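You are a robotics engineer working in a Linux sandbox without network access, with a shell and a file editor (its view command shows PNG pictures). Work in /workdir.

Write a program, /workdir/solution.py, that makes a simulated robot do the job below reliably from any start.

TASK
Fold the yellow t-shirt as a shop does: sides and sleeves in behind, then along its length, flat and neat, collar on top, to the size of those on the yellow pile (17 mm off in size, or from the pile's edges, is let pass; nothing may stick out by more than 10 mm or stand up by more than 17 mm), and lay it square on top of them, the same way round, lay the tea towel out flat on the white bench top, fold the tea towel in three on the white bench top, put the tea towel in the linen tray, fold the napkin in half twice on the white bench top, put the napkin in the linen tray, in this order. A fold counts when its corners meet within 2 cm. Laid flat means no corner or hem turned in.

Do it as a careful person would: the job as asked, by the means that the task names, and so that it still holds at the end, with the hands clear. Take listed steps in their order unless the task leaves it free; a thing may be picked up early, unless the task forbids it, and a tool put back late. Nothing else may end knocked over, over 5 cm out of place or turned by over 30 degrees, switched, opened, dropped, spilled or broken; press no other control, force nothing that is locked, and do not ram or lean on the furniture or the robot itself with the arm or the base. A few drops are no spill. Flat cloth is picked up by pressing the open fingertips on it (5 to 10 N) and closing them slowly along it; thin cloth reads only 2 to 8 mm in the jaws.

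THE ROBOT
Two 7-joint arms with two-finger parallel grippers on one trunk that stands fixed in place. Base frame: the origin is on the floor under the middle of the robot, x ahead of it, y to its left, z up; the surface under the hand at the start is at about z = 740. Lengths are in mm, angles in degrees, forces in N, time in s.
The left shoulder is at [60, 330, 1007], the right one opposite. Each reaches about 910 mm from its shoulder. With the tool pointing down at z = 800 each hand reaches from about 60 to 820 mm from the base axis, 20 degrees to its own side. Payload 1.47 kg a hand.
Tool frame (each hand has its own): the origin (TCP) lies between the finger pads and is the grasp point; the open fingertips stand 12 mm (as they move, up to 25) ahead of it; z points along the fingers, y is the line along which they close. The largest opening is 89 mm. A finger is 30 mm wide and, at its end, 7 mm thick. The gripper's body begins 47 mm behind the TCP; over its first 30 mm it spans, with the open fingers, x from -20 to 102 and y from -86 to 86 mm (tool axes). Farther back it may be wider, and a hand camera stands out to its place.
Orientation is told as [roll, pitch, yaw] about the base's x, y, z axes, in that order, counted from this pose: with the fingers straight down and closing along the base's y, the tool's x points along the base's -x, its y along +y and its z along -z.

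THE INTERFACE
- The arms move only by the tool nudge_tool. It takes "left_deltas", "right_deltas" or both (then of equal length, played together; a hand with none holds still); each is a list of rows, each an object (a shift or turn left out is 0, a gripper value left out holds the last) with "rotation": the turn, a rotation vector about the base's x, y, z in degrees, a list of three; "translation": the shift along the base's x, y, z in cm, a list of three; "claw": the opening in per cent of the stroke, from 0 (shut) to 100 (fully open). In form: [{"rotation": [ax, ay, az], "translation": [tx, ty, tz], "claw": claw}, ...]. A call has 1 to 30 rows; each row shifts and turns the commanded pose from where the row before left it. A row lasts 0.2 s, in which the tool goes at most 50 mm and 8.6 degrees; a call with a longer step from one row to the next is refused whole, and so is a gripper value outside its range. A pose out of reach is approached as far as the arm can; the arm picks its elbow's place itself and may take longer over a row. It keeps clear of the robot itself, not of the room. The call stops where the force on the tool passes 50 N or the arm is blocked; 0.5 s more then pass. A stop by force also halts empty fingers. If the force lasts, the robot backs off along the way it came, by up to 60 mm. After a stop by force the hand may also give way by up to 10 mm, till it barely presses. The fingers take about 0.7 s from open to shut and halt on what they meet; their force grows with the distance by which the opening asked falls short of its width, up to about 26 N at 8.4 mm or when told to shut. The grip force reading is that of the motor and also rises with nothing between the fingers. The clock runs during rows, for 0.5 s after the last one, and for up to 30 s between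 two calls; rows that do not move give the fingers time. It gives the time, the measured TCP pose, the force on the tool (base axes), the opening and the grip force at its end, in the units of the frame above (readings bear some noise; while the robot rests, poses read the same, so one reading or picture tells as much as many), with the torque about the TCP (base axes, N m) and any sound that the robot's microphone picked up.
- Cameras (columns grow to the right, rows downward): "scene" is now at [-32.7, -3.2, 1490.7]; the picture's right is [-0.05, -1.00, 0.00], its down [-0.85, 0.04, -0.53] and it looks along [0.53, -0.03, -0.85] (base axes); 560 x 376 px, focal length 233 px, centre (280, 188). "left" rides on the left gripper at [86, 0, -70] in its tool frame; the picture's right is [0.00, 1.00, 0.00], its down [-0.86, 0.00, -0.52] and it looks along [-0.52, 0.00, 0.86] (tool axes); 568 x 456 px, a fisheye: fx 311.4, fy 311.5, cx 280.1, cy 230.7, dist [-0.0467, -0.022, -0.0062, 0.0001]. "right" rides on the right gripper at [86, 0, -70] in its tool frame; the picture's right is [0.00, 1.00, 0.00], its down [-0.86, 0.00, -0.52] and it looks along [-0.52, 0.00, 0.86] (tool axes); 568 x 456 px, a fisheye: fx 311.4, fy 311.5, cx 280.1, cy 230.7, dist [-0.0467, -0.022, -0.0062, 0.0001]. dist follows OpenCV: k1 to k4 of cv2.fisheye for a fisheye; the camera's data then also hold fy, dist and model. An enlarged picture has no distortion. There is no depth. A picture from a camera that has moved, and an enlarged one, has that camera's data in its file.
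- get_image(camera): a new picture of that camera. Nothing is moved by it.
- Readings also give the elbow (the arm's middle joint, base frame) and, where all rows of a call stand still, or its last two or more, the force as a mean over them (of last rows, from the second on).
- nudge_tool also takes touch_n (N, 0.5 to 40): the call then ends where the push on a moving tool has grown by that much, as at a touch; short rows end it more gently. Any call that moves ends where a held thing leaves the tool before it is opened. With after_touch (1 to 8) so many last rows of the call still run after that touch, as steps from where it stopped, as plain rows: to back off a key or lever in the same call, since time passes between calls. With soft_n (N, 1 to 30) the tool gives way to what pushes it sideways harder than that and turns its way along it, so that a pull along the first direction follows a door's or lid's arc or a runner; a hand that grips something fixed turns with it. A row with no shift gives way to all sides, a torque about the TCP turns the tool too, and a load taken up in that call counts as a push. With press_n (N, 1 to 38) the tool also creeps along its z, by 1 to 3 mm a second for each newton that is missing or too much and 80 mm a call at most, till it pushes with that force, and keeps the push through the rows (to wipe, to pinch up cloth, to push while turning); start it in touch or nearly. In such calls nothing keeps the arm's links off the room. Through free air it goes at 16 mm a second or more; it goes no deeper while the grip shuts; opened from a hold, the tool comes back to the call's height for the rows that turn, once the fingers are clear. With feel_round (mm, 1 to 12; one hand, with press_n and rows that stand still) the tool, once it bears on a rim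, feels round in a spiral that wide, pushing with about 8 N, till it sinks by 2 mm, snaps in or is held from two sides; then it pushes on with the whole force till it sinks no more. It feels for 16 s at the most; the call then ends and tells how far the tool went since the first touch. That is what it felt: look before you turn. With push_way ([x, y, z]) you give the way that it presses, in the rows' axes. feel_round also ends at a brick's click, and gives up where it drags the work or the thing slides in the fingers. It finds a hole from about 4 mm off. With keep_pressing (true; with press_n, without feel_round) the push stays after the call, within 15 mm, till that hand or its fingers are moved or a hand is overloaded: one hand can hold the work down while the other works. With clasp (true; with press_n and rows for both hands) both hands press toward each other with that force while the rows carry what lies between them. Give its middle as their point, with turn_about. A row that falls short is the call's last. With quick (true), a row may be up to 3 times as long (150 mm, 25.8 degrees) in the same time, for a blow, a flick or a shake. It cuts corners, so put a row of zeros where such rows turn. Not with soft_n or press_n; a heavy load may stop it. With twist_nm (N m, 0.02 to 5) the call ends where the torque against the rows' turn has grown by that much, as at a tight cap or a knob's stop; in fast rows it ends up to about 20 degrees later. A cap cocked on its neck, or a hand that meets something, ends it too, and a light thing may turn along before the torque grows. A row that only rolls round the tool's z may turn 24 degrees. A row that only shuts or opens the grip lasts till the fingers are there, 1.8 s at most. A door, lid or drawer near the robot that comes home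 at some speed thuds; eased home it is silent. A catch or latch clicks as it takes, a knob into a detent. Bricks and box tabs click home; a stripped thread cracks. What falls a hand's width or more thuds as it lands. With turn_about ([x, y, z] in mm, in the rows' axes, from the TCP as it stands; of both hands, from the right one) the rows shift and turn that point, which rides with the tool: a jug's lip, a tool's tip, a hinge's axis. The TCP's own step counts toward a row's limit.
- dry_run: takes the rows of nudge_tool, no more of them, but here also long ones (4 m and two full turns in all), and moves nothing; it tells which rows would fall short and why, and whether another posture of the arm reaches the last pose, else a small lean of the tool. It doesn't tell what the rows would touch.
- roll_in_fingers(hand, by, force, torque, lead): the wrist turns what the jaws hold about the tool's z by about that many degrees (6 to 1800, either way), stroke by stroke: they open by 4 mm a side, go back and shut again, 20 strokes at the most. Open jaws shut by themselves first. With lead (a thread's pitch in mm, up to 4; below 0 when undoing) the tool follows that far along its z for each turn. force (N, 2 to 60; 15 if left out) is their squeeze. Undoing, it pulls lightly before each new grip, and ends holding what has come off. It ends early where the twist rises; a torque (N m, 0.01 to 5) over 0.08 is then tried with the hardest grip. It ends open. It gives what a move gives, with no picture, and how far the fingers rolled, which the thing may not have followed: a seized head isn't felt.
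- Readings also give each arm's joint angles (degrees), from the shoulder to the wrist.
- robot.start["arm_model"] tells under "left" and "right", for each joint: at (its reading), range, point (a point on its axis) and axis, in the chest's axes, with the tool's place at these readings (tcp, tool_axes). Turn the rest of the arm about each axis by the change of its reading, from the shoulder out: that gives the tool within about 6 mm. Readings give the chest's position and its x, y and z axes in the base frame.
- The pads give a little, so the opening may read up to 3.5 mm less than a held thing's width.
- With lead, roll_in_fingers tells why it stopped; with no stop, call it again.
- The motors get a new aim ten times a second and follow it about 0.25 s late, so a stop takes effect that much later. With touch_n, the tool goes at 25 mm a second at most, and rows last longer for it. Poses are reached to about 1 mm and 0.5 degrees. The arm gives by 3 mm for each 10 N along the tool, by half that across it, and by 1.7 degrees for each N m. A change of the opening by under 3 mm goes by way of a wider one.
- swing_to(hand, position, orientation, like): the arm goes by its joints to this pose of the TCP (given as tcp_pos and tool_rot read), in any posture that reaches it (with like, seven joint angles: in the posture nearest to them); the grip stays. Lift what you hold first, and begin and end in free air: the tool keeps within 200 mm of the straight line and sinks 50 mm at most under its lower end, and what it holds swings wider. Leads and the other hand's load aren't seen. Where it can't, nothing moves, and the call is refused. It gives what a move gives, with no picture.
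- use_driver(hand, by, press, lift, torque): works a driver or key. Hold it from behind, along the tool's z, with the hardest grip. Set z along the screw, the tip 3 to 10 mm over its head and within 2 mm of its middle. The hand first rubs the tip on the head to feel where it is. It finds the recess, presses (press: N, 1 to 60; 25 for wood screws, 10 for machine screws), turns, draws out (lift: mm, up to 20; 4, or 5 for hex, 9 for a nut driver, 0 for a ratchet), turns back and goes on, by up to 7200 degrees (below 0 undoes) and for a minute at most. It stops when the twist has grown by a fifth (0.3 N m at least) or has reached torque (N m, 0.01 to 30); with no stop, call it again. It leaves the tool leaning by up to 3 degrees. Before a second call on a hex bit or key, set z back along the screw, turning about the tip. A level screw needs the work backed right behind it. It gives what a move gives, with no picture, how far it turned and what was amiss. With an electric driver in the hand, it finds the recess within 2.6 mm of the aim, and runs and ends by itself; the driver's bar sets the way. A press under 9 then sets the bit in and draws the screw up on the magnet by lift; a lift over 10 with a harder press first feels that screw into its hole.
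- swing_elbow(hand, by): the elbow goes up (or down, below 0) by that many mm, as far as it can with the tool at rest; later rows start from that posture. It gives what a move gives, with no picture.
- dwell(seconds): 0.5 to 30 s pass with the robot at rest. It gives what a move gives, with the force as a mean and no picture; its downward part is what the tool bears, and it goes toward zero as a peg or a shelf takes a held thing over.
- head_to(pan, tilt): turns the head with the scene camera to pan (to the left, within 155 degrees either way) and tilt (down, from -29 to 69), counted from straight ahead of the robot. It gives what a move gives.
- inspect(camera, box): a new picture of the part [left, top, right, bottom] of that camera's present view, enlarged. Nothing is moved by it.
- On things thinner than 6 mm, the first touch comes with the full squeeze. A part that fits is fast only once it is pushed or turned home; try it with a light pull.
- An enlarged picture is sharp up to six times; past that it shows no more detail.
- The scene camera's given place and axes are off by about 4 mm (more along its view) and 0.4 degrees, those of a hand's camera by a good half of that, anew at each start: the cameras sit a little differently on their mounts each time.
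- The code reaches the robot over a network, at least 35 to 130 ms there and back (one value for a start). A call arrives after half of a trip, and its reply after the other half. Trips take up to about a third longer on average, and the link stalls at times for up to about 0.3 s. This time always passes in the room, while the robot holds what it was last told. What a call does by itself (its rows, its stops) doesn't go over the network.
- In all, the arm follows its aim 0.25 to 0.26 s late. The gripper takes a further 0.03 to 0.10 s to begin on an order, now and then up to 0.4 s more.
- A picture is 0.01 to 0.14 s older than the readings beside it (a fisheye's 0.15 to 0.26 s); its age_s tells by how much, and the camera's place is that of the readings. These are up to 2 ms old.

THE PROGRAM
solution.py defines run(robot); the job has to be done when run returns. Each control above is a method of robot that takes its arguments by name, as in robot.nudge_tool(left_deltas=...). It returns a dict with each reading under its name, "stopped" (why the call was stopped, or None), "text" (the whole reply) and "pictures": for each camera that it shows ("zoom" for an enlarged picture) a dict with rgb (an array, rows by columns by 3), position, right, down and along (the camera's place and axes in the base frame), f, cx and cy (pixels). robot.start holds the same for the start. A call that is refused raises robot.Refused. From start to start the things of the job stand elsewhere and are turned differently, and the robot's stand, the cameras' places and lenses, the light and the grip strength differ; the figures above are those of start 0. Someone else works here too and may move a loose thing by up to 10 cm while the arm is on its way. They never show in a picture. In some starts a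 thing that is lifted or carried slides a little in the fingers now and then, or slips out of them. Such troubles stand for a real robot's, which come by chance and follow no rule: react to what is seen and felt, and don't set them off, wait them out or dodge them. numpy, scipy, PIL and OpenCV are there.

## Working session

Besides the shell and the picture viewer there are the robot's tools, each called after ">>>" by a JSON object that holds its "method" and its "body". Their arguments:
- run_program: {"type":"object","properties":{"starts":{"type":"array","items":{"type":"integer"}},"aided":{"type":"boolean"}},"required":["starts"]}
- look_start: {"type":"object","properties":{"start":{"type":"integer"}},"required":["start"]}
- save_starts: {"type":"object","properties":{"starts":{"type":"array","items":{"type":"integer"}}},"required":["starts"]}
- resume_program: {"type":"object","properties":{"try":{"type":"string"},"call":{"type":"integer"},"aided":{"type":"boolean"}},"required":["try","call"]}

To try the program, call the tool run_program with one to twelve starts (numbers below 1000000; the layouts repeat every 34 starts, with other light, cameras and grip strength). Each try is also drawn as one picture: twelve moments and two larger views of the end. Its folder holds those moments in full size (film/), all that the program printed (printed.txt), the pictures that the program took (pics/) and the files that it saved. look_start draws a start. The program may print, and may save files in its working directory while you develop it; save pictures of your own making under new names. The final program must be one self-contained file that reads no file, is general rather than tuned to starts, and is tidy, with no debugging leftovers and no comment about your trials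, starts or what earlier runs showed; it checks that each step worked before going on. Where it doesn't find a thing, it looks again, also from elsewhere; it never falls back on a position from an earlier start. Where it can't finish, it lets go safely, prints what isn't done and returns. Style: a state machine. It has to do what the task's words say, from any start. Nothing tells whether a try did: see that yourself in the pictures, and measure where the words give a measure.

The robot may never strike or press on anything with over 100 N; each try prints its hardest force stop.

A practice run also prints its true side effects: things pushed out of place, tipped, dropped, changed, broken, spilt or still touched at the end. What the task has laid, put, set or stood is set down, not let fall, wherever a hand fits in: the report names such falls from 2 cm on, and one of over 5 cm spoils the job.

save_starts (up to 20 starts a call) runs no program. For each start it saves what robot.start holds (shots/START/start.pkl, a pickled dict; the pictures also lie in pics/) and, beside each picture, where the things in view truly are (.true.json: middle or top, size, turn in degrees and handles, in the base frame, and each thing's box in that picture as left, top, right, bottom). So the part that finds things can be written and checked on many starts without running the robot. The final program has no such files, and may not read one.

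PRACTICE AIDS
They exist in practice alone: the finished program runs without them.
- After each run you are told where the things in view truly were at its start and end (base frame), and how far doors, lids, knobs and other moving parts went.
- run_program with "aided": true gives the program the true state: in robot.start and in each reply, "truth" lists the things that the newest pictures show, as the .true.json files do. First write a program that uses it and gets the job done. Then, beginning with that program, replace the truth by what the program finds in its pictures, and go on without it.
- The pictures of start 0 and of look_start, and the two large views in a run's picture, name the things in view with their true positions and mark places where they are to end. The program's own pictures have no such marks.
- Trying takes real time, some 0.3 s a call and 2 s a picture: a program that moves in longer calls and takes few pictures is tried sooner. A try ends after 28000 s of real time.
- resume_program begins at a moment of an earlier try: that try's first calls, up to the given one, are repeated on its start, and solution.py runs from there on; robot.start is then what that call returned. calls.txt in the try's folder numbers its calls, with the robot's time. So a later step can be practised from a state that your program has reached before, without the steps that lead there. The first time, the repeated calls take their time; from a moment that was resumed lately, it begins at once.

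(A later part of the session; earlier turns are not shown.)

```bash
cd /workdir; wc -l src/*.py dev/*.py | tail -50; cat src/a_core.py src/b_vision.py
```

```text
   110 dev/e14.py
    96 dev/e15.py
    26 dev/e16.py
    22 dev/e17.py
    34 dev/e2.py
    26 dev/e3.py
    28 dev/e4.py
    33 dev/e5.py
   102 dev/e6.py
    58 dev/e7.py
    86 dev/e8.py
    39 dev/e9.py
    32 dev/hook.py
    99 dev/j.py
    10 dev/k.py
    32 dev/kin.py
    20 dev/lay.py
   213 dev/lib0.py
    29 dev/lib1.py
    41 dev/lib2.py
    40 dev/lib3.py
    37 dev/mock.py
    16 dev/mont.py
    52 dev/n1.py
    12 dev/names.py
    26 dev/nb.py
   146 dev/old_d_shirt_tow.py
    35 dev/s1.py
    29 dev/s2.py
    35 dev/s3.py
    46 dev/s4.py
    38 dev/s5.py
    18 dev/t1.py
    15 dev/t10.py
    13 dev/t11.py
    21 dev/t2.py
    13 dev/t3.py
    14 dev/t4.py
    19 dev/t5.py
    11 dev/t6.py
    20 dev/t7.py
     9 dev/t8.py
    35 dev/t9.py
     1 dev/tab.py
    13 dev/v.py
    13 dev/var.py
    35 dev/vw.py
    18 dev/w.py
    14 dev/z1.py
  3456 total
"""Fold the t-shirt onto its pile, then fold the tea towel and the napkin into the linen tray.

Lengths are in mm and angles in degrees, in the base frame; heights count from the bench top.
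A cloth is folded by pinching up a ridge along the fold line, lifting it and laying it over.
"""
import math
from collections import namedtuple

import cv2
import numpy as np
from scipy.optimize import least_squares
from scipy.spatial.transform import Rotation

HANDS = ("left", "right")
SIDE = {"left": 1, "right": -1}
SHOULDER = {hand: np.array([60.0, 330.0 * SIDE[hand], 1007.0]) for hand in HANDS}
WRIST_REACH = 628.0
STROKE = 89.0
BENCH_Z = 740.0
HELD = 0.6                                  # the jaws read more than this with cloth in them
STILL = {"translation": [0, 0, 0]}


class Failed(Exception):
    """A step did not work; the text tells what is amiss."""


class Halted(Exception):
    """The robot takes no more orders."""


# ---------------------------------------------------------------- geometry

def unit(degrees):
    return np.array([math.cos(math.radians(degrees)), math.sin(math.radians(degrees))])


def bearing(vector):
    return math.degrees(math.atan2(vector[1], vector[0]))


def length(vector):
    return float(np.linalg.norm(vector))


def nearest(angle, to=0.0, period=360.0):
    """The angle, shifted by whole periods to lie nearest to another."""
    return to + (angle - to + period / 2) % period - period / 2


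def orient(heading, tilt=0.0, roll=0.0):
    """Tool axes. The heading is the camera's side; the fingers close square to it.

    A tilt points the fingers toward the heading, a roll to its left.
    """
    return Rotation.from_euler("yxz", [-tilt, roll, heading], degrees=True).as_matrix() @ np.diag([1.0, -1.0, -1.0])


def tip_ahead(opening):
    return float(np.interp(opening, [0, 20, 35, 53, 70, 89], [25, 24.8, 23.8, 21.5, 17.8, 12]))


def wrist_distance(hand, position, axes):
    flange = position - axes[:, 2] * 247
    aside = SHOULDER[hand] - flange
    aside -= axes[:, 2] * (aside @ axes[:, 2])
    return length(flange + aside / length(aside) * 76 - SHOULDER[hand])


def within_reach(hand, xy, axes, place):
    """The pose place(axes), with the fingers leaning away from the shoulder as far as the reach needs."""
    hinge = np.r_[unit(bearing(np.asarray(xy) - SHOULDER[hand][:2]) - 90), 0]
    for lean in range(0, 58, 2):
        leaning = Rotation.from_rotvec(hinge * lean, degrees=True).as_matrix() @ axes
        position = place(leaning)
        if wrist_distance(hand, position, leaning) <= WRIST_REACH:
            break
    return position, leaning


def pose(hand, xy, height, heading, tilt=0.0, roll=0.0, opening=3.0):
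    """The pose with the fingertips over xy and their lowest corner at that height."""
    def place(axes):
        corner = 15 * abs(axes[2, 0]) + (opening / 2 + 7) * abs(axes[2, 1])
        return np.array([xy[0], xy[1], BENCH_Z + height + corner]) - axes[:, 2] * tip_ahead(opening)
    return within_reach(hand, xy, orient(heading, tilt, roll), place)


def viewpoint(hand, xy, height, heading, distance):
    """The pose from which the hand's camera sees a point clear of the fingers."""
    sight = np.array([-math.sin(math.radians(18)), 0, math.cos(math.radians(18))])
    def place(axes):
        return np.array([xy[0], xy[1], BENCH_Z + height]) - axes @ (sight * distance + [86, 0, -70])
    return within_reach(hand, xy, orient(heading, 18), place)


def roll_pitch_yaw(axes):
    return Rotation.from_matrix(axes @ orient(180)).as_euler("xyz", degrees=True)


# ---------------------------------------------------------------- arms

class Arms:
    """Moves the two arms and keeps their latest readings."""

    def __init__(self, robot):
        self.robot = robot
        self.readings = dict(robot.start)

    def call(self, name, **arguments):
        reply = getattr(self.robot, name)(**arguments)
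        self.readings.update(reply)
        if "cannot go on" in (reply.get("stopped") or ""):
            raise Halted(reply["stopped"])
        return reply

    def position(self, hand):
        return np.array(self.readings[hand + "_tcp_pos"], float)

    def axes(self, hand):
        return Rotation.from_euler("xyz", self.readings[hand + "_tool_rot"], degrees=True).as_matrix() @ orient(180)

    def opening(self, hand):
        return self.readings[hand + "_gripper_width"]

    def tip(self, hand):
        return self.position(hand) + self.axes(hand)[:, 2] * tip_ahead(self.opening(hand))

    def play(self, rows, **options):
        """Plays each hand's rows; returns why they were stopped, or None."""
        for first in range(0, len(next(iter(rows.values()))), 30):
            part = {hand + "_deltas": own[first:first + 30] for hand, own in rows.items()}
            stopped = self.call("nudge_tool", **part, **options)["stopped"]
            if stopped:
                return stopped
        return None

    def move(self, steps, speed=200, turn=40, rest=0, **options):
        """Goes through steps, each {hand: (position, axes[, opening])}; None keeps a value."""
        now = {hand: (self.position(hand), self.axes(hand)) for hand in steps[0]}
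        rows = {hand: [] for hand in now}
        for step in steps:
            legs, count = {}, 1
            for hand, goal in step.items():
                position, axes, opening = (tuple(goal) + (None, None))[:3]
                position = now[hand][0] if position is None else np.asarray(position, float)
                axes = now[hand][1] if axes is None else axes
                shift = position - now[hand][0]
                spin = Rotation.from_matrix(axes @ now[hand][1].T).as_rotvec(degrees=True)
                count = max(count, math.ceil(length(shift) / speed / 0.2), math.ceil(length(spin) / turn / 0.2))
                legs[hand], now[hand] = (shift, spin, opening), (position, axes)
            for hand, (shift, spin, opening) in legs.items():
                row = {"translation": (shift / count / 10).tolist(), "rotation": (spin / count).tolist()}
                if opening is not None:
                    row["claw"] = claw(opening)
                rows[hand] += [row] * count
        return self.play({hand: own + [STILL] * rest for hand, own in rows.items()}, **options)

    def shift(self, hands, *offsets, **options):
        """Goes through offsets from the present positions; their y counts outward on each side."""
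        return self.move([{hand: (self.position(hand) + np.multiply(offset, [1, SIDE[hand], 1]),) for hand in hands}
                          for offset in offsets], **options)

    def open(self, hands, opening):
        self.move([{hand: (None, None, opening) for hand in hands}], rest=1)

    def swing(self, hand, goal):
        """Goes through free air to a pose, with the elbow up."""
        position, axes = goal[:2]
        angles = roll_pitch_yaw(axes)
        wrist = bearing(position - axes[:, 2] * 150 - SHOULDER[hand])
        like = [-SIDE[hand] * wrist, 20, 0, 100, 0, 60, (SIDE[hand] * (angles[2] - wrist)) % 360 - 180]
        for _ in range(3):
            try:
                self.call("swing_to", hand=hand, position=np.asarray(position, float).tolist(), orientation=angles.tolist(),
                          like=[float(angle) for angle in like])
            except self.robot.Refused:
                self.move([{hand: (np.maximum((self.position(hand) + position) / 2, [330, -900, BENCH_Z + 200]),)}])
                continue
            if length(self.position(hand) - position) < 30:
                return
            self.shift([hand], (0, 0, 80))
        raise Failed(f"the {hand} hand cannot get to where it is needed")

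    def stow(self, hands=None):
        """Takes the hands out of the scene camera's way, the one farther out on its own side first."""
        for hand in hands or sorted(HANDS, key=lambda hand: -SIDE[hand] * self.position(hand)[1]):
            goal = np.array([470.0, 500.0 * SIDE[hand], 1030.0])
            if length(self.position(hand) - goal) > 10:
                self.swing(hand, (goal, orient(0)))


def claw(opening):
    return float(np.clip(opening / STROKE * 100, 0, 100))


# ---------------------------------------------------------------- pictures

# Hue range (degrees) and least saturation in the plane of log(red/green) and log(green/blue).
COLOURS = {
    "yellow": (62, 100, 0.25),
    "wood": (33, 62, 0.2),
    "pink": (-50, 15, 0.11),
    "blue": (-165, -105, 0.15),
    "red": (-5, 35, 0.5),
    "purple": (-110, -45, 0.25),
}


class Picture:
    """A camera picture that knows where its pixels lie in the room."""

    def __init__(self, data, error=np.zeros(6)):
        self.data = data
        self.rgb = np.asarray(data["rgb"])
        self.position = np.asarray(data["position"], float) + error[:3]
        self.axes = Rotation.from_rotvec(error[3:], degrees=True).as_matrix() @ np.column_stack(
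            [data["right"], data["down"], data["along"]])
        self.focal = np.array([data["f"], data.get("fy", data["f"])])
        self.centre = np.array([data["cx"], data["cy"]]) - 0.5
        self.angles = np.linspace(0, 1.15, 200)
        self.radii = np.tan(self.angles)
        if data.get("model") == "fisheye":
            self.radii = self.angles * np.polyval([*data["dist"][::-1], 1], self.angles ** 2)

    def pixels(self, xy, height=0.0):
        xy = np.asarray(xy, float)
        sight = (np.concatenate([xy, np.full_like(xy[..., :1], BENCH_Z + height)], -1) - self.position) @ self.axes
        aside = np.linalg.norm(sight[..., :2], axis=-1, keepdims=True) + 1e-9
        radius = np.interp(np.arctan2(aside, sight[..., 2:]), self.angles, self.radii)
        return self.centre + self.focal * sight[..., :2] / aside * radius

    def places(self, pixels, height=0.0):
        """Where the rays through pixels meet the level plane at that height."""
        flat = (np.asarray(pixels, float) - self.centre) / self.focal
        radius = np.linalg.norm(flat, axis=-1, keepdims=True) + 1e-9
        angle = np.interp(radius, self.radii, self.angles)
        rays = np.concatenate([flat / radius * np.sin(angle), np.cos(angle)], -1) @ self.axes.T
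        return self.position[:2] + rays[..., :2] * (BENCH_Z + height - self.position[2]) / np.minimum(rays[..., 2:], -0.05)

    def hide(self, box):
        """Blacks out a patch of the bench."""
        self.rgb = cv2.fillPoly(self.rgb.copy(), [self.pixels(box.rim()).round().astype(np.int32)], (0, 0, 0))

    def mask(self, colour):
        """The pixels of that colour, judged against the palest part of the picture."""
        smooth = cv2.GaussianBlur(self.rgb.astype(np.float32), (0, 0), 0.8)
        level, paleness = np.log(smooth + 8), smooth.min(2)
        tint = level[..., :2] - level[..., 1:]
        tint -= np.median(tint[paleness >= np.percentile(paleness, 85)], axis=0)
        low, high, saturation = COLOURS[colour]
        hue = np.degrees(np.arctan2(tint[..., 1], tint[..., 0]))
        found = (hue > low) & (hue < high) & (np.linalg.norm(tint, axis=2) > saturation) & (self.rgb.max(2) > 30)
        found = cv2.medianBlur(found.astype(np.uint8), 3)
        return cv2.morphologyEx(found, cv2.MORPH_CLOSE, np.ones((5, 5), np.uint8)) if self.focal[0] > 400 else found

    def front_edge(self, ys, far, near):
        """The x at which the pale bench top ends above the dark plate, searched along these ys."""
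        xs = np.arange(far, near, -1.0)
        pixels = self.pixels(np.stack(np.meshgrid(xs, ys), -1)).astype(np.float32)
        red = np.median(cv2.remap(self.rgb[..., 0], pixels[..., 0], pixels[..., 1], cv2.INTER_LINEAR), axis=0)
        return float(xs[np.argmax(red < 0.7 * np.median(red[:len(xs) // 4]))])

    def outlines(self, colour, height=0.0, least=5000.0):
        """The outlines of that colour (or of several, as "wood blue") over the bench, the largest first."""
        masks = [self.mask(part) for part in colour.split()]
        mask = masks[0] if len(masks) == 1 else cv2.morphologyEx(np.max(masks, axis=0), cv2.MORPH_CLOSE, np.ones((9, 9), np.uint8))
        contours, _ = cv2.findContours(mask, cv2.RETR_EXTERNAL, cv2.CHAIN_APPROX_NONE)
        shapes = [Outline(self.places(contour[:, 0], height)) for contour in contours if len(contour) > 20]
        shapes = [shape for shape in shapes if shape.area > least and 150 < shape.middle[0] < 1100 and abs(shape.middle[1]) < 850]
        return sorted(shapes, key=lambda shape: -shape.area)


class Outline:
    """A closed outline on a level plane."""

    def __init__(self, points):
        self.points = np.asarray(points, np.float32)
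        moments = cv2.moments(self.points)
        self.area = moments["m00"]
        self.middle = np.array([moments["m10"], moments["m01"]]) / max(self.area, 1e-6)

    def outside(self, points):
        """How far the points lie outside it."""
        return -np.array([cv2.pointPolygonTest(self.points, (float(x), float(y)), True) for x, y in points])

    def extreme(self, direction):
        """Its farthest point that way."""
        return self.points[np.argmax(self.points @ unit(direction))].astype(float)

    def box(self, near=0.0):
        """The least rectangle round it, described along its axis that is nearest to a direction."""
        direction = nearest(cv2.minAreaRect(self.points)[2], near, 90)
        return self.extent(direction)

    def extent(self, direction):
        axes = np.column_stack([unit(direction), unit(direction + 90)])
        local = self.points @ axes
        return Box(axes @ (local.min(0) + local.max(0)) / 2, direction, *np.ptp(local, axis=0))

    def edge(self, box, margin=20.0):
        """The box turned and shifted so that its near end lies along the outline's straight edge there."""
        for _ in range(3):
            local = box.local(self.points)
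            own = local[(np.abs(local[:, 0] + box.long / 2) < margin) & (np.abs(local[:, 1]) < 0.4 * box.wide)]
            if len(own) < 10:
                break
            dx, dy, x, y = cv2.fitLine(own[:, ::-1].astype(np.float32), cv2.DIST_HUBER, 1.5, 0.01, 0.01).ravel()
            end, direction = box.at(y - x * dy / dx), box.direction - math.degrees(math.atan(dy / dx))
            box = Box(end + unit(direction) * box.long / 2, direction, box.long, box.wide)
        return box

    def span(self, box, start, stop):
        """The mean offsets of its right and left edge from the box's axis, over a stretch along it."""
        local = box.local(self.points)
        local = local[(local[:, 0] > start) & (local[:, 0] < stop)]
        middle = (local[:, 1].min() + local[:, 1].max()) / 2
        return float(np.median(local[local[:, 1] < middle, 1])), float(np.median(local[local[:, 1] > middle, 1]))

    def sides(self, box, margin=25.0):
        """The rectangle of straight lines fitted to the sides that lie near those of a box, else that box."""
        rough = box
        for _ in range(3):
            local, slopes, weights, offsets = box.local(self.points), [], [], []
            for axis, sign in ((0, -1), (0, 1), (1, -1), (1, 1)):
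                half = np.array([box.long, box.wide]) / 2
                own = local[(np.abs(local[:, axis] - sign * half[axis]) < margin) & (np.abs(local[:, 1 - axis]) < 0.8 * half[1 - axis])]
                if len(own) < 10:
                    return rough
                dx, dy, x, y = cv2.fitLine(own[:, [1 - axis, axis]].astype(np.float32), cv2.DIST_HUBER, 1.5, 0.01, 0.01).ravel()
                slopes.append(math.degrees(math.atan(dy / dx)) * (1 if axis else -1))
                weights.append(half[1 - axis] ** 2)
                offsets.append(y - x * dy / dx)
            box = Box(box.at(sum(offsets[:2]) / 2, sum(offsets[2:]) / 2), box.direction + np.average(slopes, weights=weights),
                      offsets[1] - offsets[0], offsets[3] - offsets[2])
        return box if box.near(rough, margin, 12) else rough


class Box:
    """A rectangle: long along its direction, wide across it."""

    def __init__(self, middle, direction, long, wide):
        self.middle, self.direction, self.long, self.wide = np.asarray(middle, float), float(direction), float(long), float(wide)

    def at(self, along, left=0.0):
        return self.middle + unit(self.direction) * along + unit(self.direction + 90) * left

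    def local(self, points):
        return (np.asarray(points) - self.middle) @ np.column_stack([unit(self.direction), unit(self.direction + 90)])

    def corners(self):
        """Near left, near right, far right, far left."""
        return np.array([self.at(along * self.long / 2, left * self.wide / 2) for along, left in ((-1, 1), (-1, -1), (1, -1), (1, 1))])

    def moved(self, middle, direction=None):
        return Box(middle, self.direction if direction is None else direction, self.long, self.wide)

    def grown(self, margin):
        return Box(self.middle, self.direction, self.long + 2 * margin, self.wide + 2 * margin)

    def toward(self, other, share):
        return self.moved(self.middle + (other.middle - self.middle) * share, self.direction + (other.direction - self.direction) * share)

    def near(self, other, distance, angle):
        return length(self.middle - other.middle) < distance and abs(nearest(self.direction - other.direction, 0, 180)) < angle

    def measures(self, long, wide):
        """Tells whether its size lies in these ranges."""
        return long[0] < self.long < long[1] and wide[0] < self.wide < wide[1]

    def rim(self, step=12.0):
        corners = self.corners()
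        return np.concatenate([np.linspace(start, stop, math.ceil(length(stop - start) / step), endpoint=False)
                               for start, stop in zip(corners, np.roll(corners, -1, axis=0))])

    def turned(self, quarters):
        size = (self.wide, self.long) if quarters % 2 else (self.long, self.wide)
        return Box(self.middle, nearest(self.direction + 90 * quarters), *size)


def scene_error(pairs):
    """The scene camera's shift and turn that make its outlines agree with those of the hand cameras.

    Each pair is (scene picture, its outline, the hand cameras' outlines of the same flat thing).
    """
    samples = [(picture, picture.pixels(outline.points[::max(1, len(outline.points) // 80)]), others)
               for picture, outline, others in pairs]
    steps = np.diag([0.5, 0.5, 0.5, 0.03, 0.03, 0.03])

    def misfit(error, limit):
        gaps = [np.mean([other.outside(Picture(picture.data, error).places(pixels)) for other in others], axis=0)
                for picture, pixels, others in samples]
        return np.r_[np.tanh(np.concatenate(gaps) / limit) * limit / 4, error / [4, 4, 6, 0.4, 0.4, 0.4]]

    def slopes(error, limit):
        here = misfit(error, limit)
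        return np.column_stack([(misfit(error + step, limit) - here) / step.sum() for step in steps])

    error = np.zeros(6)
    for limit in (18, 3):
        error = least_squares(misfit, error + 0.01, slopes, x_scale=steps.sum(0) * 3, max_nfev=8, args=(limit,)).x
    return error


class Eyes:
    """Takes pictures and finds things in them."""

    def __init__(self, arms):
        self.arms = arms
        self.error = np.zeros(6)
        self.last = None

    def take(self, camera="scene"):
        data = self.arms.call("get_image", camera=camera)["pictures"][camera]
        self.last = Picture(data, self.error) if camera == "scene" else Picture(data)
        return self.last

    def enlarge(self, picture, points, height, camera="scene"):
        """A new picture of the part of a view that holds these points."""
        pixels = picture.pixels(points, height)
        size = picture.rgb.shape[1::-1]
        low, high = np.clip(pixels.min(0), 0, np.subtract(size, 20)), np.clip(pixels.max(0), 20, size)
        data = self.arms.call("inspect", camera=camera, box=[int(edge) for edge in (*low, *high)])["pictures"]["zoom"]
        self.last = Picture(data, self.error) if camera == "scene" else Picture(data)
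        return self.last

    def from_above(self, hand, xy, height, distance, heading=None):
        heading = bearing(xy - SHOULDER[hand][:2]) if heading is None else heading
        self.arms.swing(hand, viewpoint(hand, xy, height, heading, distance))
        if self.arms.opening(hand) < 80:
            self.arms.open([hand], STROKE)
        return self.take(hand)

    def scan(self, colour, height=0.0, near=None):
        """The scene camera's outline of the largest thing of that colour, or of the one nearest to a place."""
        scene = self.take()
        rough = choose(scene.outlines(colour, height), near)
        if rough is None:
            return None
        return choose(self.enlarge(scene, rough.extent(0).grown(25).corners(), height).outlines(colour, height), rough.middle)

    def find(self, name, colour, height=0.0, near=None):
        """As scan, but with the hands out of the way, and with their cameras if need be."""
        self.arms.stow()
        outline = self.scan(colour, height, near)
        if outline is not None:
            return outline
        for hand, xy in (("left", (480, 0)), ("left", (600, 450)), ("right", (550, -400))):
            rough = choose(self.from_above(hand, np.array(xy), height, 450).outlines(colour, height), near)
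            if rough is not None:
                rough = choose(self.from_above(hand, rough.middle, height, 450).outlines(colour, height), rough.middle)
            self.arms.stow()
            if rough is not None:
                return rough
        raise Failed(f"the {name} is not in sight")

    def calibrate(self):
        """Corrects the scene camera by what the hand cameras see of the flat shirt and napkin."""
        pairs = []
        for name, colour, hand, headings, distance in (("t-shirt", "yellow", "left", (70, -110), 480),
                                                       ("napkin", "pink", "right", (90, -90), 400)):
            outline = self.find(name, colour)
            picture = self.last
            others = [choose(self.from_above(hand, outline.middle, 0, distance, heading).outlines(colour), outline.middle)
                      for heading in headings]
            others = [other for other in others if other is not None and length(other.middle - outline.middle) < 40]
            if others and picture.position[2] > 1400:
                pairs.append((picture, outline, others))
        if pairs:
            self.error = scene_error(pairs)

    def guard(self, name, colour, box):
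        """A check, for when the hands have arrived, that a thing still lies where it does now."""
        scene = self.take()
        known = cv2.dilate(scene.mask(colour), np.ones((7, 7), np.uint8))
        watched = cv2.fillPoly(np.zeros_like(known), [scene.pixels(box.grown(60).rim()).round().astype(np.int32)], 1) > known

        def check():
            if np.count_nonzero(cv2.erode(self.take().mask(colour) * watched, np.ones((3, 3), np.uint8))) > 80:
                raise Failed(f"the {name} has been moved")
        return check


def choose(outlines, near=None):
    """The first outline, or the one nearest to a place."""
    if near is not None:
        outlines = sorted((outline for outline in outlines if length(outline.middle - near) < 250),
                          key=lambda outline: length(outline.middle - near))
    return outlines[0] if outlines else None
```

```bash
cd /workdir; cat src/c_cloth.py src/g_job.py
```

```text
# ---------------------------------------------------------------- handling cloth

def pinch(arms, grips, opening, thickness=1.0, clear=3.0, force=6.5, pace=9.0, drop=0.0, help_up=0.0, enough=HELD, guard=None):
    """Pinches up cloth with each hand of grips = {hand: (xy, heading, tilt[, side])}; tells whether all hold it.

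    The jaws close by pace a row and try again while they read less than enough. At the edge of a stack, the
    finger on that side (1 is the right) stays lower by drop. Where only one hand holds, it rises by help_up,
    so that the other finds a wrinkle to take.
    """
    def at(hand, height, width):
        xy, heading, tilt, side = (*grips[hand], 0)[:4]
        return pose(hand, xy, height, heading, tilt, side * math.degrees(math.asin(drop / max(width + 7, 20))), opening)

    def above(height):
        return {hand: (*at(hand, height, opening), opening) for hand in grips}

    def closing(hand, wide):
        widths = np.linspace(wide, 5 + 0.6 * thickness, max(1, round((wide - 4) / pace)) + 1)
        poses = [at(hand, 0, width) for width in widths]
        return [{"translation": [*(after[0] - before[0])[:2] / 10, -0.01], "claw": claw(width),
                 "rotation": Rotation.from_matrix(after[1] @ before[1].T).as_rotvec(degrees=True).tolist()}
                for before, after, width in zip(poses, poses[1:], widths[1:])] + [{"translation": [0, 0, -0.01]}]

    for hand, goal in above(70).items():
        if length(arms.position(hand) - goal[0]) > 120:
            arms.swing(hand, goal)
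    arms.move([above(70)], rest=2)
    if guard:
        guard()
    for tries_left in (2, 1, 0):
        arms.move([above(thickness + clear)], speed=130, rest=2)
        if arms.play({hand: [STILL] * (6 + int(clear // 3)) + closing(hand, opening) for hand in grips}, press_n=force):
            wide = max(arms.opening(hand) for hand in grips)
            arms.play({hand: [STILL] * 4 + closing(hand, wide) for hand in grips}, press_n=force)
        arms.play({hand: [STILL, {"claw": 0}, STILL] for hand in grips}, press_n=2.5)
        holding = [hand for hand in grips if arms.opening(hand) >= (enough if tries_left else HELD)]
        grips = {hand: grip for hand, grip in grips.items() if hand not in holding}
        if not grips:
            return True
        arms.move([{hand: (arms.position(hand) + [0, 0, 6], None, 22) for hand in grips}], rest=1)
        if holding and help_up and tries_left:
            arms.shift(holding, (0, 0, help_up), speed=100)
            help_up, opening = 0, min(opening, 44)
        arms.move([above(35)], rest=2)
    return False


def rub(arms, hand, route, height, force, heading=None, opening=STROKE):
    """Slides a thing through a route of (place, direction), with the open fingertips pressed on it."""
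    far, facing = max(route, key=lambda step: length(step[0] - SHOULDER[hand][:2]))
    heading = bearing(far - SHOULDER[hand][:2]) if heading is None else facing + heading
    axes = pose(hand, far, height + 30, heading, opening=opening)[1]

    def at(xy, direction, z):
        turned = Rotation.from_euler("z", direction - facing, degrees=True).as_matrix() @ axes
        return np.array([xy[0], xy[1], z]) - turned[:, 2] * tip_ahead(opening), turned, opening

    arms.swing(hand, at(*route[0], BENCH_Z + height + 70))
    arms.move([{hand: at(*route[0], BENCH_Z + height + 8 + 15 * abs(axes[2, 0]))}], rest=2)
    arms.shift([hand], (0, 0, -height - 20), touch_n=min(force, 3.0))
    if force > 3:
        arms.play({hand: [STILL] * 5}, press_n=force, push_way=[0, 0, -1])
    z = arms.tip(hand)[2]
    arms.move([{hand: at(*step, z)[:2]} for step in route[1:]], speed=60, turn=15, press_n=force, push_way=[0, 0, -1])
    arms.shift([hand], (0, 0, 70), speed=150)


def withdraw(arms, apart=70):
    arms.shift(HANDS, (0, apart, 60), speed=240)
    arms.stow()


class Ridge:
    """A line of cloth, pinched up by one hand or two, that is to be laid over in some direction.

    Each hand has (its place to the left of the ridge's middle, its heading from that direction, its tilt).
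    """

    def __init__(self, arms, **hands):
        self.arms, self.hands = arms, hands

    def poses(self, middle, direction, height, roll=0.0, opening=3.0):
        """A roll leans the hands forward, so that the fingers trail."""
        return {hand: pose(hand, middle + unit(direction + 90) * left, height, direction + heading, tilt,
                           roll * np.sign(heading), opening) for hand, (left, heading, tilt) in self.hands.items()}

    def pinch(self, middle, direction, opening, **options):
        return pinch(self.arms, {hand: (middle + unit(direction + 90) * left, direction + heading, tilt, np.sign(heading))
                                 for hand, (left, heading, tilt) in self.hands.items()}, opening, **options)

    def abandon(self, middle, direction, height):
        """Lets go of a ridge that not every hand has caught."""
        self.carry([(middle, direction, height)])
        self.release(middle, direction, height, 0, ahead=0)

    def held(self):
        return all(self.arms.opening(hand) >= HELD for hand in self.hands)

    def tauten(self, middle, direction, height, most, force):
        """Draws the hands apart, each by that much at most, till the cloth pulls with that force."""
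        self.hands = {hand: (left + np.sign(left) * most, *rest) for hand, (left, *rest) in self.hands.items()}
        self.carry([(middle, direction, height)], touch_n=force)
        self.hands = {hand: ((self.arms.tip(hand)[:2] - middle) @ unit(direction + 90) - np.sign(left) * 4, *rest)
                      for hand, (left, *rest) in self.hands.items()}

    def carry(self, steps, **options):
        """Goes through steps of (middle, direction, height[, roll])."""
        return self.arms.move([self.poses(*step) for step in steps], **options)

    def sweep(self, origin, direction, steps, **options):
        """Goes through steps of (distance from the origin, height[, roll])."""
        return self.carry([(origin + unit(direction) * ahead, direction, *rest) for ahead, *rest in steps], **options)

    def lay(self, end, direction, hang, height, roll, floor=0.0, drag=30.0, speed=130):
        """Lays the hanging cloth out so that it trails behind the ridge, which comes to rest at the end."""
        start = -hang - drag
        self.sweep(end, direction, [(start - 10, floor + hang + 30, roll)], speed=150)
        self.sweep(end, direction, [(start + 15, floor + hang - 15, roll), (22 - hang, floor + hang - 22, roll),
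                                    (-45, max(height, floor + 45), roll), (0, height, roll)], speed=speed)

    def release(self, end, direction, height, roll, opening=24.0, ahead=25.0):
        poses = self.poses(end, direction, height, roll, opening)
        self.arms.move([{hand: (*goal, opening) for hand, goal in poses.items()}], rest=2)
        self.sweep(end, direction, [(ahead, height + 20, roll, opening), (1.3 * ahead, height + 90, roll / 2, opening)], speed=180)


# ---------------------------------------------------------------- the state machine

Step = namedtuple("Step", "tries then again task")      # again: the state that follows a failed try
PLAN = {
    "survey": Step(2, "tuck_left", "survey", "look over the bench"),
    "tuck_left": Step(3, "tuck_right", "tuck_left", "fold the t-shirt's left side in"),
    "tuck_right": Step(3, "fetch_pile", "tuck_right", "fold the t-shirt's right side in"),
    "fetch_pile": Step(2, "fold_shirt", "fetch_pile", "draw the pile near"),
    "fold_shirt": Step(2, "pat_shirt", "fold_shirt", "fold the t-shirt across onto the pile"),
    "pat_shirt": Step(2, "return_pile", "pat_shirt", "square the t-shirt on the pile"),
    "return_pile": Step(2, "spread_towel", "return_pile", "put the pile back"),
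    "spread_towel": Step(6, "fold_towel", "spread_towel", "lay the tea towel out flat"),
    "fold_towel": Step(3, "fetch_tray", "spread_towel", "fold the tea towel in three"),
    "fetch_tray": Step(3, "stow_towel", "fetch_tray", "draw the tray near"),
    "stow_towel": Step(2, "fetch_napkin", "stow_towel", "put the tea towel in the tray"),
    "fetch_napkin": Step(5, "halve_napkin", "fetch_napkin", "draw the napkin near"),
    "halve_napkin": Step(3, "quarter_napkin", "fetch_napkin", "fold the napkin in half"),
    "quarter_napkin": Step(3, "stow_napkin", "quarter_napkin", "fold the napkin in half again"),
    "stow_napkin": Step(3, "return_tray", "stow_napkin", "put the napkin in the tray"),
    "return_tray": Step(3, None, "return_tray", "put the tray back"),
}
PUTTING_BACK = ("return_pile", "return_tray")


class Job:
    """Each state looks, acts and checks its work, and raises Failed where that did not do."""

    def __init__(self, robot):
        self.arms = Arms(robot)
        self.eyes = Eyes(self.arms)
        self.troubles = (Failed, robot.Refused, ValueError, cv2.error)
        self.state, self.given_up = "survey", False
        self.tries = dict.fromkeys(PLAN, 0)
        self.undone, self.flaws = set(PLAN) - set(PUTTING_BACK), []
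        self.front = self.body = self.lane = None
        self.shirt = self.pile = self.pile_home = self.towel = self.tray = self.tray_home = self.napkin = None

    def run(self):
        try:
            while self.state:
                self.state = self.advance()
            self.arms.stow()
        except (Halted, *self.troubles) as trouble:
            print(f"Stopped: {trouble}.")
        undone = [step.task for state, step in PLAN.items() if state in self.undone]
        print(f"Not done: {'; '.join(undone)}." if undone else "All steps are done.")
        for flaw in self.flaws:
            print(f"Not neat: {flaw}.")

    def advance(self):
        """Tries the present state once and names the next. After giving up, only moved things are put back."""
        step = PLAN[self.state]
        self.tries[self.state] += 1
        try:
            getattr(self, self.state)()
            self.undone.discard(self.state)
            following = step.then
        except self.troubles as trouble:
            print(f"Trying to {step.task}: {trouble}.")
            self.let_go()
            following = step.again
            self.given_up |= not (self.may_try(self.state) and self.may_try(following))
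        if self.given_up:
            return next((state for state in PUTTING_BACK if state in self.undone and self.may_try(state)), None)
        return following

    def may_try(self, state):
        return self.tries[state] < PLAN[state].tries

    def let_go(self):
        """Sets down what the hands still hold, and lifts them clear."""
        arms = self.arms
        holding = [hand for hand in HANDS if HELD <= arms.opening(hand) < 16]
        if holding:
            height = min(arms.tip(hand)[2] for hand in holding) - BENCH_Z
            arms.shift(holding, (0, 0, min(0, 80 - height)))
            arms.shift(holding, (0, 0, -np.clip(height - 8, 0, 72)), touch_n=4)
            arms.open(holding, 40)
        for hand in HANDS:
            arms.shift([hand], (0, 0, max(0, BENCH_Z + 150 - arms.position(hand)[2])))

    def guard(self, name, colour, box):
        return self.eyes.guard(name, colour, box) if self.tries[self.state] == 1 else None

    def note(self, neat, flaw):
        if not neat:
            self.flaws.append(flaw)

    def survey(self):
        self.arms.stow()
        self.arms.call("head_to", pan=0, tilt=58)
        self.eyes.calibrate()
        self.body = shirt_frame(self.eyes.find("t-shirt", "yellow", 2)).wide
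        rough = self.eyes.take().front_edge(np.linspace(-90, 90, 13), 430, 100)
        picture = self.eyes.from_above("right", np.array([rough + 110, BRINK_Y]), 0, 300)
        self.front = picture.front_edge(np.linspace(-470, -420, 11), rough + 40, rough - 30)

    # ---- the t-shirt

    def tuck(self, side):
        before = shirt_frame(self.eyes.find("t-shirt", "yellow", 3 - side))
        if not before.measures((400, 500), (self.body - 25, self.body + 25) if side > 0 else (215, self.body)):
            raise Failed("the t-shirt does not lie straight")
        frame = Box(before.at(0, (self.body - before.wide) / 2), before.direction, before.long, self.body)
        tuck_side(self.arms, frame, side, self.guard("t-shirt", "yellow", frame))
        if shirt_frame(self.eyes.find("t-shirt", "yellow", 5)).wide > before.wide - 35:
            raise Failed("the side is not folded in")

    def tuck_left(self):
        self.tuck(1)

    def tuck_right(self):
        self.tuck(-1)

    def fetch_pile(self):
        """Draws the pile to where both hands reach over it."""
        outline = self.eyes.find("t-shirt", "yellow", 7)
        self.shirt = self.shirt or narrowed_frame(outline)
        obstacles = np.r_[self.eyes.find("napkin", "pink").points[::4], outline.points[::4]]
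        shirt = outline.extent(self.shirt.direction)
        self.pile = find_pile(self.eyes, shirt, self.pile)
        self.pile_home = self.pile_home or self.pile
        self.undone.add("return_pile")
        route = route_out(self.pile, obstacles)
        for _ in range(2):
            draw_pile(self.arms, route)
            self.pile = find_pile(self.eyes, shirt, route[-1])
            if self.pile.near(route[-1], 12, 5):
                return
            route = [self.pile, route[-1]]
        if not self.pile.near(route[-1], 35, 14):
            raise Failed("the pile has not followed the hand")

    def fold_shirt(self):
        seen, known = narrowed_frame(self.eyes.find("t-shirt", "yellow", 7, self.shirt.middle)), self.shirt
        if seen.measures((known.long - 10, known.long + 10), (known.wide - 10, known.wide + 10)):
            self.shirt = seen
        if not fold_onto_pile(self.arms, self.shirt, self.pile, self.guard("t-shirt", "yellow", self.shirt)):
            raise Failed("the t-shirt was not held")
        withdraw(self.arms)
        if not find_stack(self.eyes, self.pile).measures((190, 300), (150, 280)):
            raise Failed("the t-shirt does not lie on the pile")

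    def pat_shirt(self):
        self.arms.stow()
        pat_fold(self.arms, self.pile)
        pat_shoulders(self.arms, self.pile)
        self.arms.stow(["left"])
        stack = find_stack(self.eyes, self.pile)
        self.note(stack.long < self.pile.long + 25 and stack.wide < self.pile.wide + 25,
                  f"the t-shirt and its pile measure {stack.long:.0f} by {stack.wide:.0f} mm")

    def return_pile(self):
        obstacles = self.eyes.find("napkin", "pink").points[::4]
        for _ in range(7):
            leg = next_leg(self.pile, self.pile_home, obstacles)
            if leg is None or self.pile.near(self.pile_home, 30, 16):
                break
            push_pile(self.arms, self.pile, leg)
            stack = find_stack(self.eyes, leg)
            self.pile = leg.moved(stack.middle, stack.direction)
        if not self.pile.near(self.pile_home, 44, 26):
            raise Failed("the pile is not back in its place")

    # ---- the tea towel

    def spread_towel(self):
        if self.lane is None:
            self.tray = find_tray(self.eyes)
            self.lane = towel_lane(self.eyes.find("napkin", "pink"), self.tray, self.pile)
        pull_apart(self.arms, self.eyes.find("tea towel", "blue", 5), self.lane)
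        triangle = self.eyes.scan("blue", 2)
        if triangle is None:
            raise Failed("the tea towel is not in sight")
        hang_and_lay(self.arms, triangle, np.array([max(295, self.front + 10), self.lane]))
        self.towel = flat_box(self.eyes.find("tea towel", "blue", 1), TOWEL_LONG, TOWEL_WIDE)
        if self.towel is None:
            raise Failed("the tea towel does not lie flat")

    def find_towel(self):
        outline = self.eyes.find("tea towel", "blue", 5)
        self.towel = outline.sides(outline.box())
        if not self.towel.measures((125, 172), (270, 315)):
            raise Failed("the tea towel does not lie folded in three")

    def fold_towel(self):
        fold_in_three(self.arms, self.towel, self.guard("tea towel", "blue", self.towel))
        self.find_towel()

    def parking_place(self):
        return self.tray.moved((max(self.front + 430, 670, self.towel.corners()[:, 0].max() + 145), self.lane), 0)

    def fetch_tray(self):
        """Slides the tray to where both hands reach into it."""
        self.tray = find_tray(self.eyes, self.tray)
        self.tray_home = self.tray_home or self.tray
        self.undone.add("return_tray")
        place = self.parking_place()
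        slide_tray(self.arms, tray_route(self.tray, place))
        self.tray = find_tray(self.eyes, place)
        if not self.tray.near(place, 35, 12):
            raise Failed("the tray has not followed the hand")

    def seen_in_tray(self, name, colour):
        """The box of a cloth that has been laid in the tray."""
        outline = choose(self.eyes.from_above("left", self.tray.middle, 15, 330).outlines(colour, 15, 2500), self.tray.middle)
        if outline is None or (np.abs(self.tray.local(outline.middle)) > [60, 110]).any():
            raise Failed(f"the {name} is not in the tray")
        self.note((np.abs(self.tray.local(outline.points)) < [self.tray.long / 2 + 5, self.tray.wide / 2 + 5]).all(),
                  f"the {name} hangs over the tray's rim")
        return outline.box(self.tray.direction)

    def stow_towel(self):
        self.find_towel()
        carry_towel(self.arms, self.towel, self.tray, self.guard("tea towel", "blue", self.towel))
        self.note(self.seen_in_tray("tea towel", "blue").measures((120, 180), (265, 320)), "the tea towel's folds have shifted")

    # ---- the napkin

    def fetch_napkin(self):
        place = folding_place(self.front, self.pile)
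        for slides_left in (2, 1, 0):
            outline = self.eyes.find("napkin", "pink")
            self.napkin = outline.sides(outline.box())
            if self.napkin.near(place, 30, 10):
                return
            if slides_left:
                slide_napkin(self.arms, self.napkin, place)
        raise Failed("the napkin has not followed the hand")

    def halve_napkin(self):
        fold_in_half(self.arms, self.napkin, self.guard("napkin", "pink", self.napkin))
        self.napkin = find_folded(self.eyes, self.napkin.middle + [0, 20], 2)
        if not self.napkin.measures((235, 295), (70, 160)):
            raise Failed("the napkin does not lie folded in half")

    def bring_to_brink(self, height):
        """Slides the folded napkin till its near end sticks out over the bench's front edge."""
        long = self.napkin.long
        place = self.napkin.moved((self.front - OVERHANG + long / 2, BRINK_Y), 0)
        for _ in range(3):
            if not self.napkin.near(place, 4, 4):
                slide_to_brink(self.arms, self.napkin, place)
            seen = find_folded(self.eyes, place.middle, height, self.front)
            self.napkin = Box(seen.at((seen.long - long) / 2), seen.direction, long, seen.wide)
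            if self.napkin.near(place, 40, 9) and abs(self.napkin.middle[0] - place.middle[0]) < 9:
                return
        raise Failed("the napkin does not stick out over the bench's edge")

    def quarter_napkin(self):
        self.bring_to_brink(2)
        fold_over(self.arms, self.napkin, self.front)
        quarter = find_folded(self.eyes, self.napkin.at(self.napkin.long / 4), 8)
        if quarter.long > 0.8 * self.napkin.long:
            raise Failed("the napkin's end has not been turned over")
        self.napkin = quarter

    def stow_napkin(self):
        self.bring_to_brink(8)
        carry_napkin(self.arms, self.napkin, self.front, self.tray)
        self.arms.stow(["right"])
        self.note(self.seen_in_tray("napkin", "pink").measures((95, 155), (105, 165)), "the napkin's folds have shifted")

    def return_tray(self):
        self.arms.stow()
        self.tray = find_tray(self.eyes, self.tray, "wood blue pink")
        slide_tray(self.arms, [self.tray] + tray_route(self.tray_home, self.parking_place())[-2::-1])
        self.tray = find_tray(self.eyes, self.tray_home, "wood blue pink")
        if not self.tray.near(self.tray_home, 35, 20):
            raise Failed("the tray is not back in its place")


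def run(robot):
    Job(robot).run()
```

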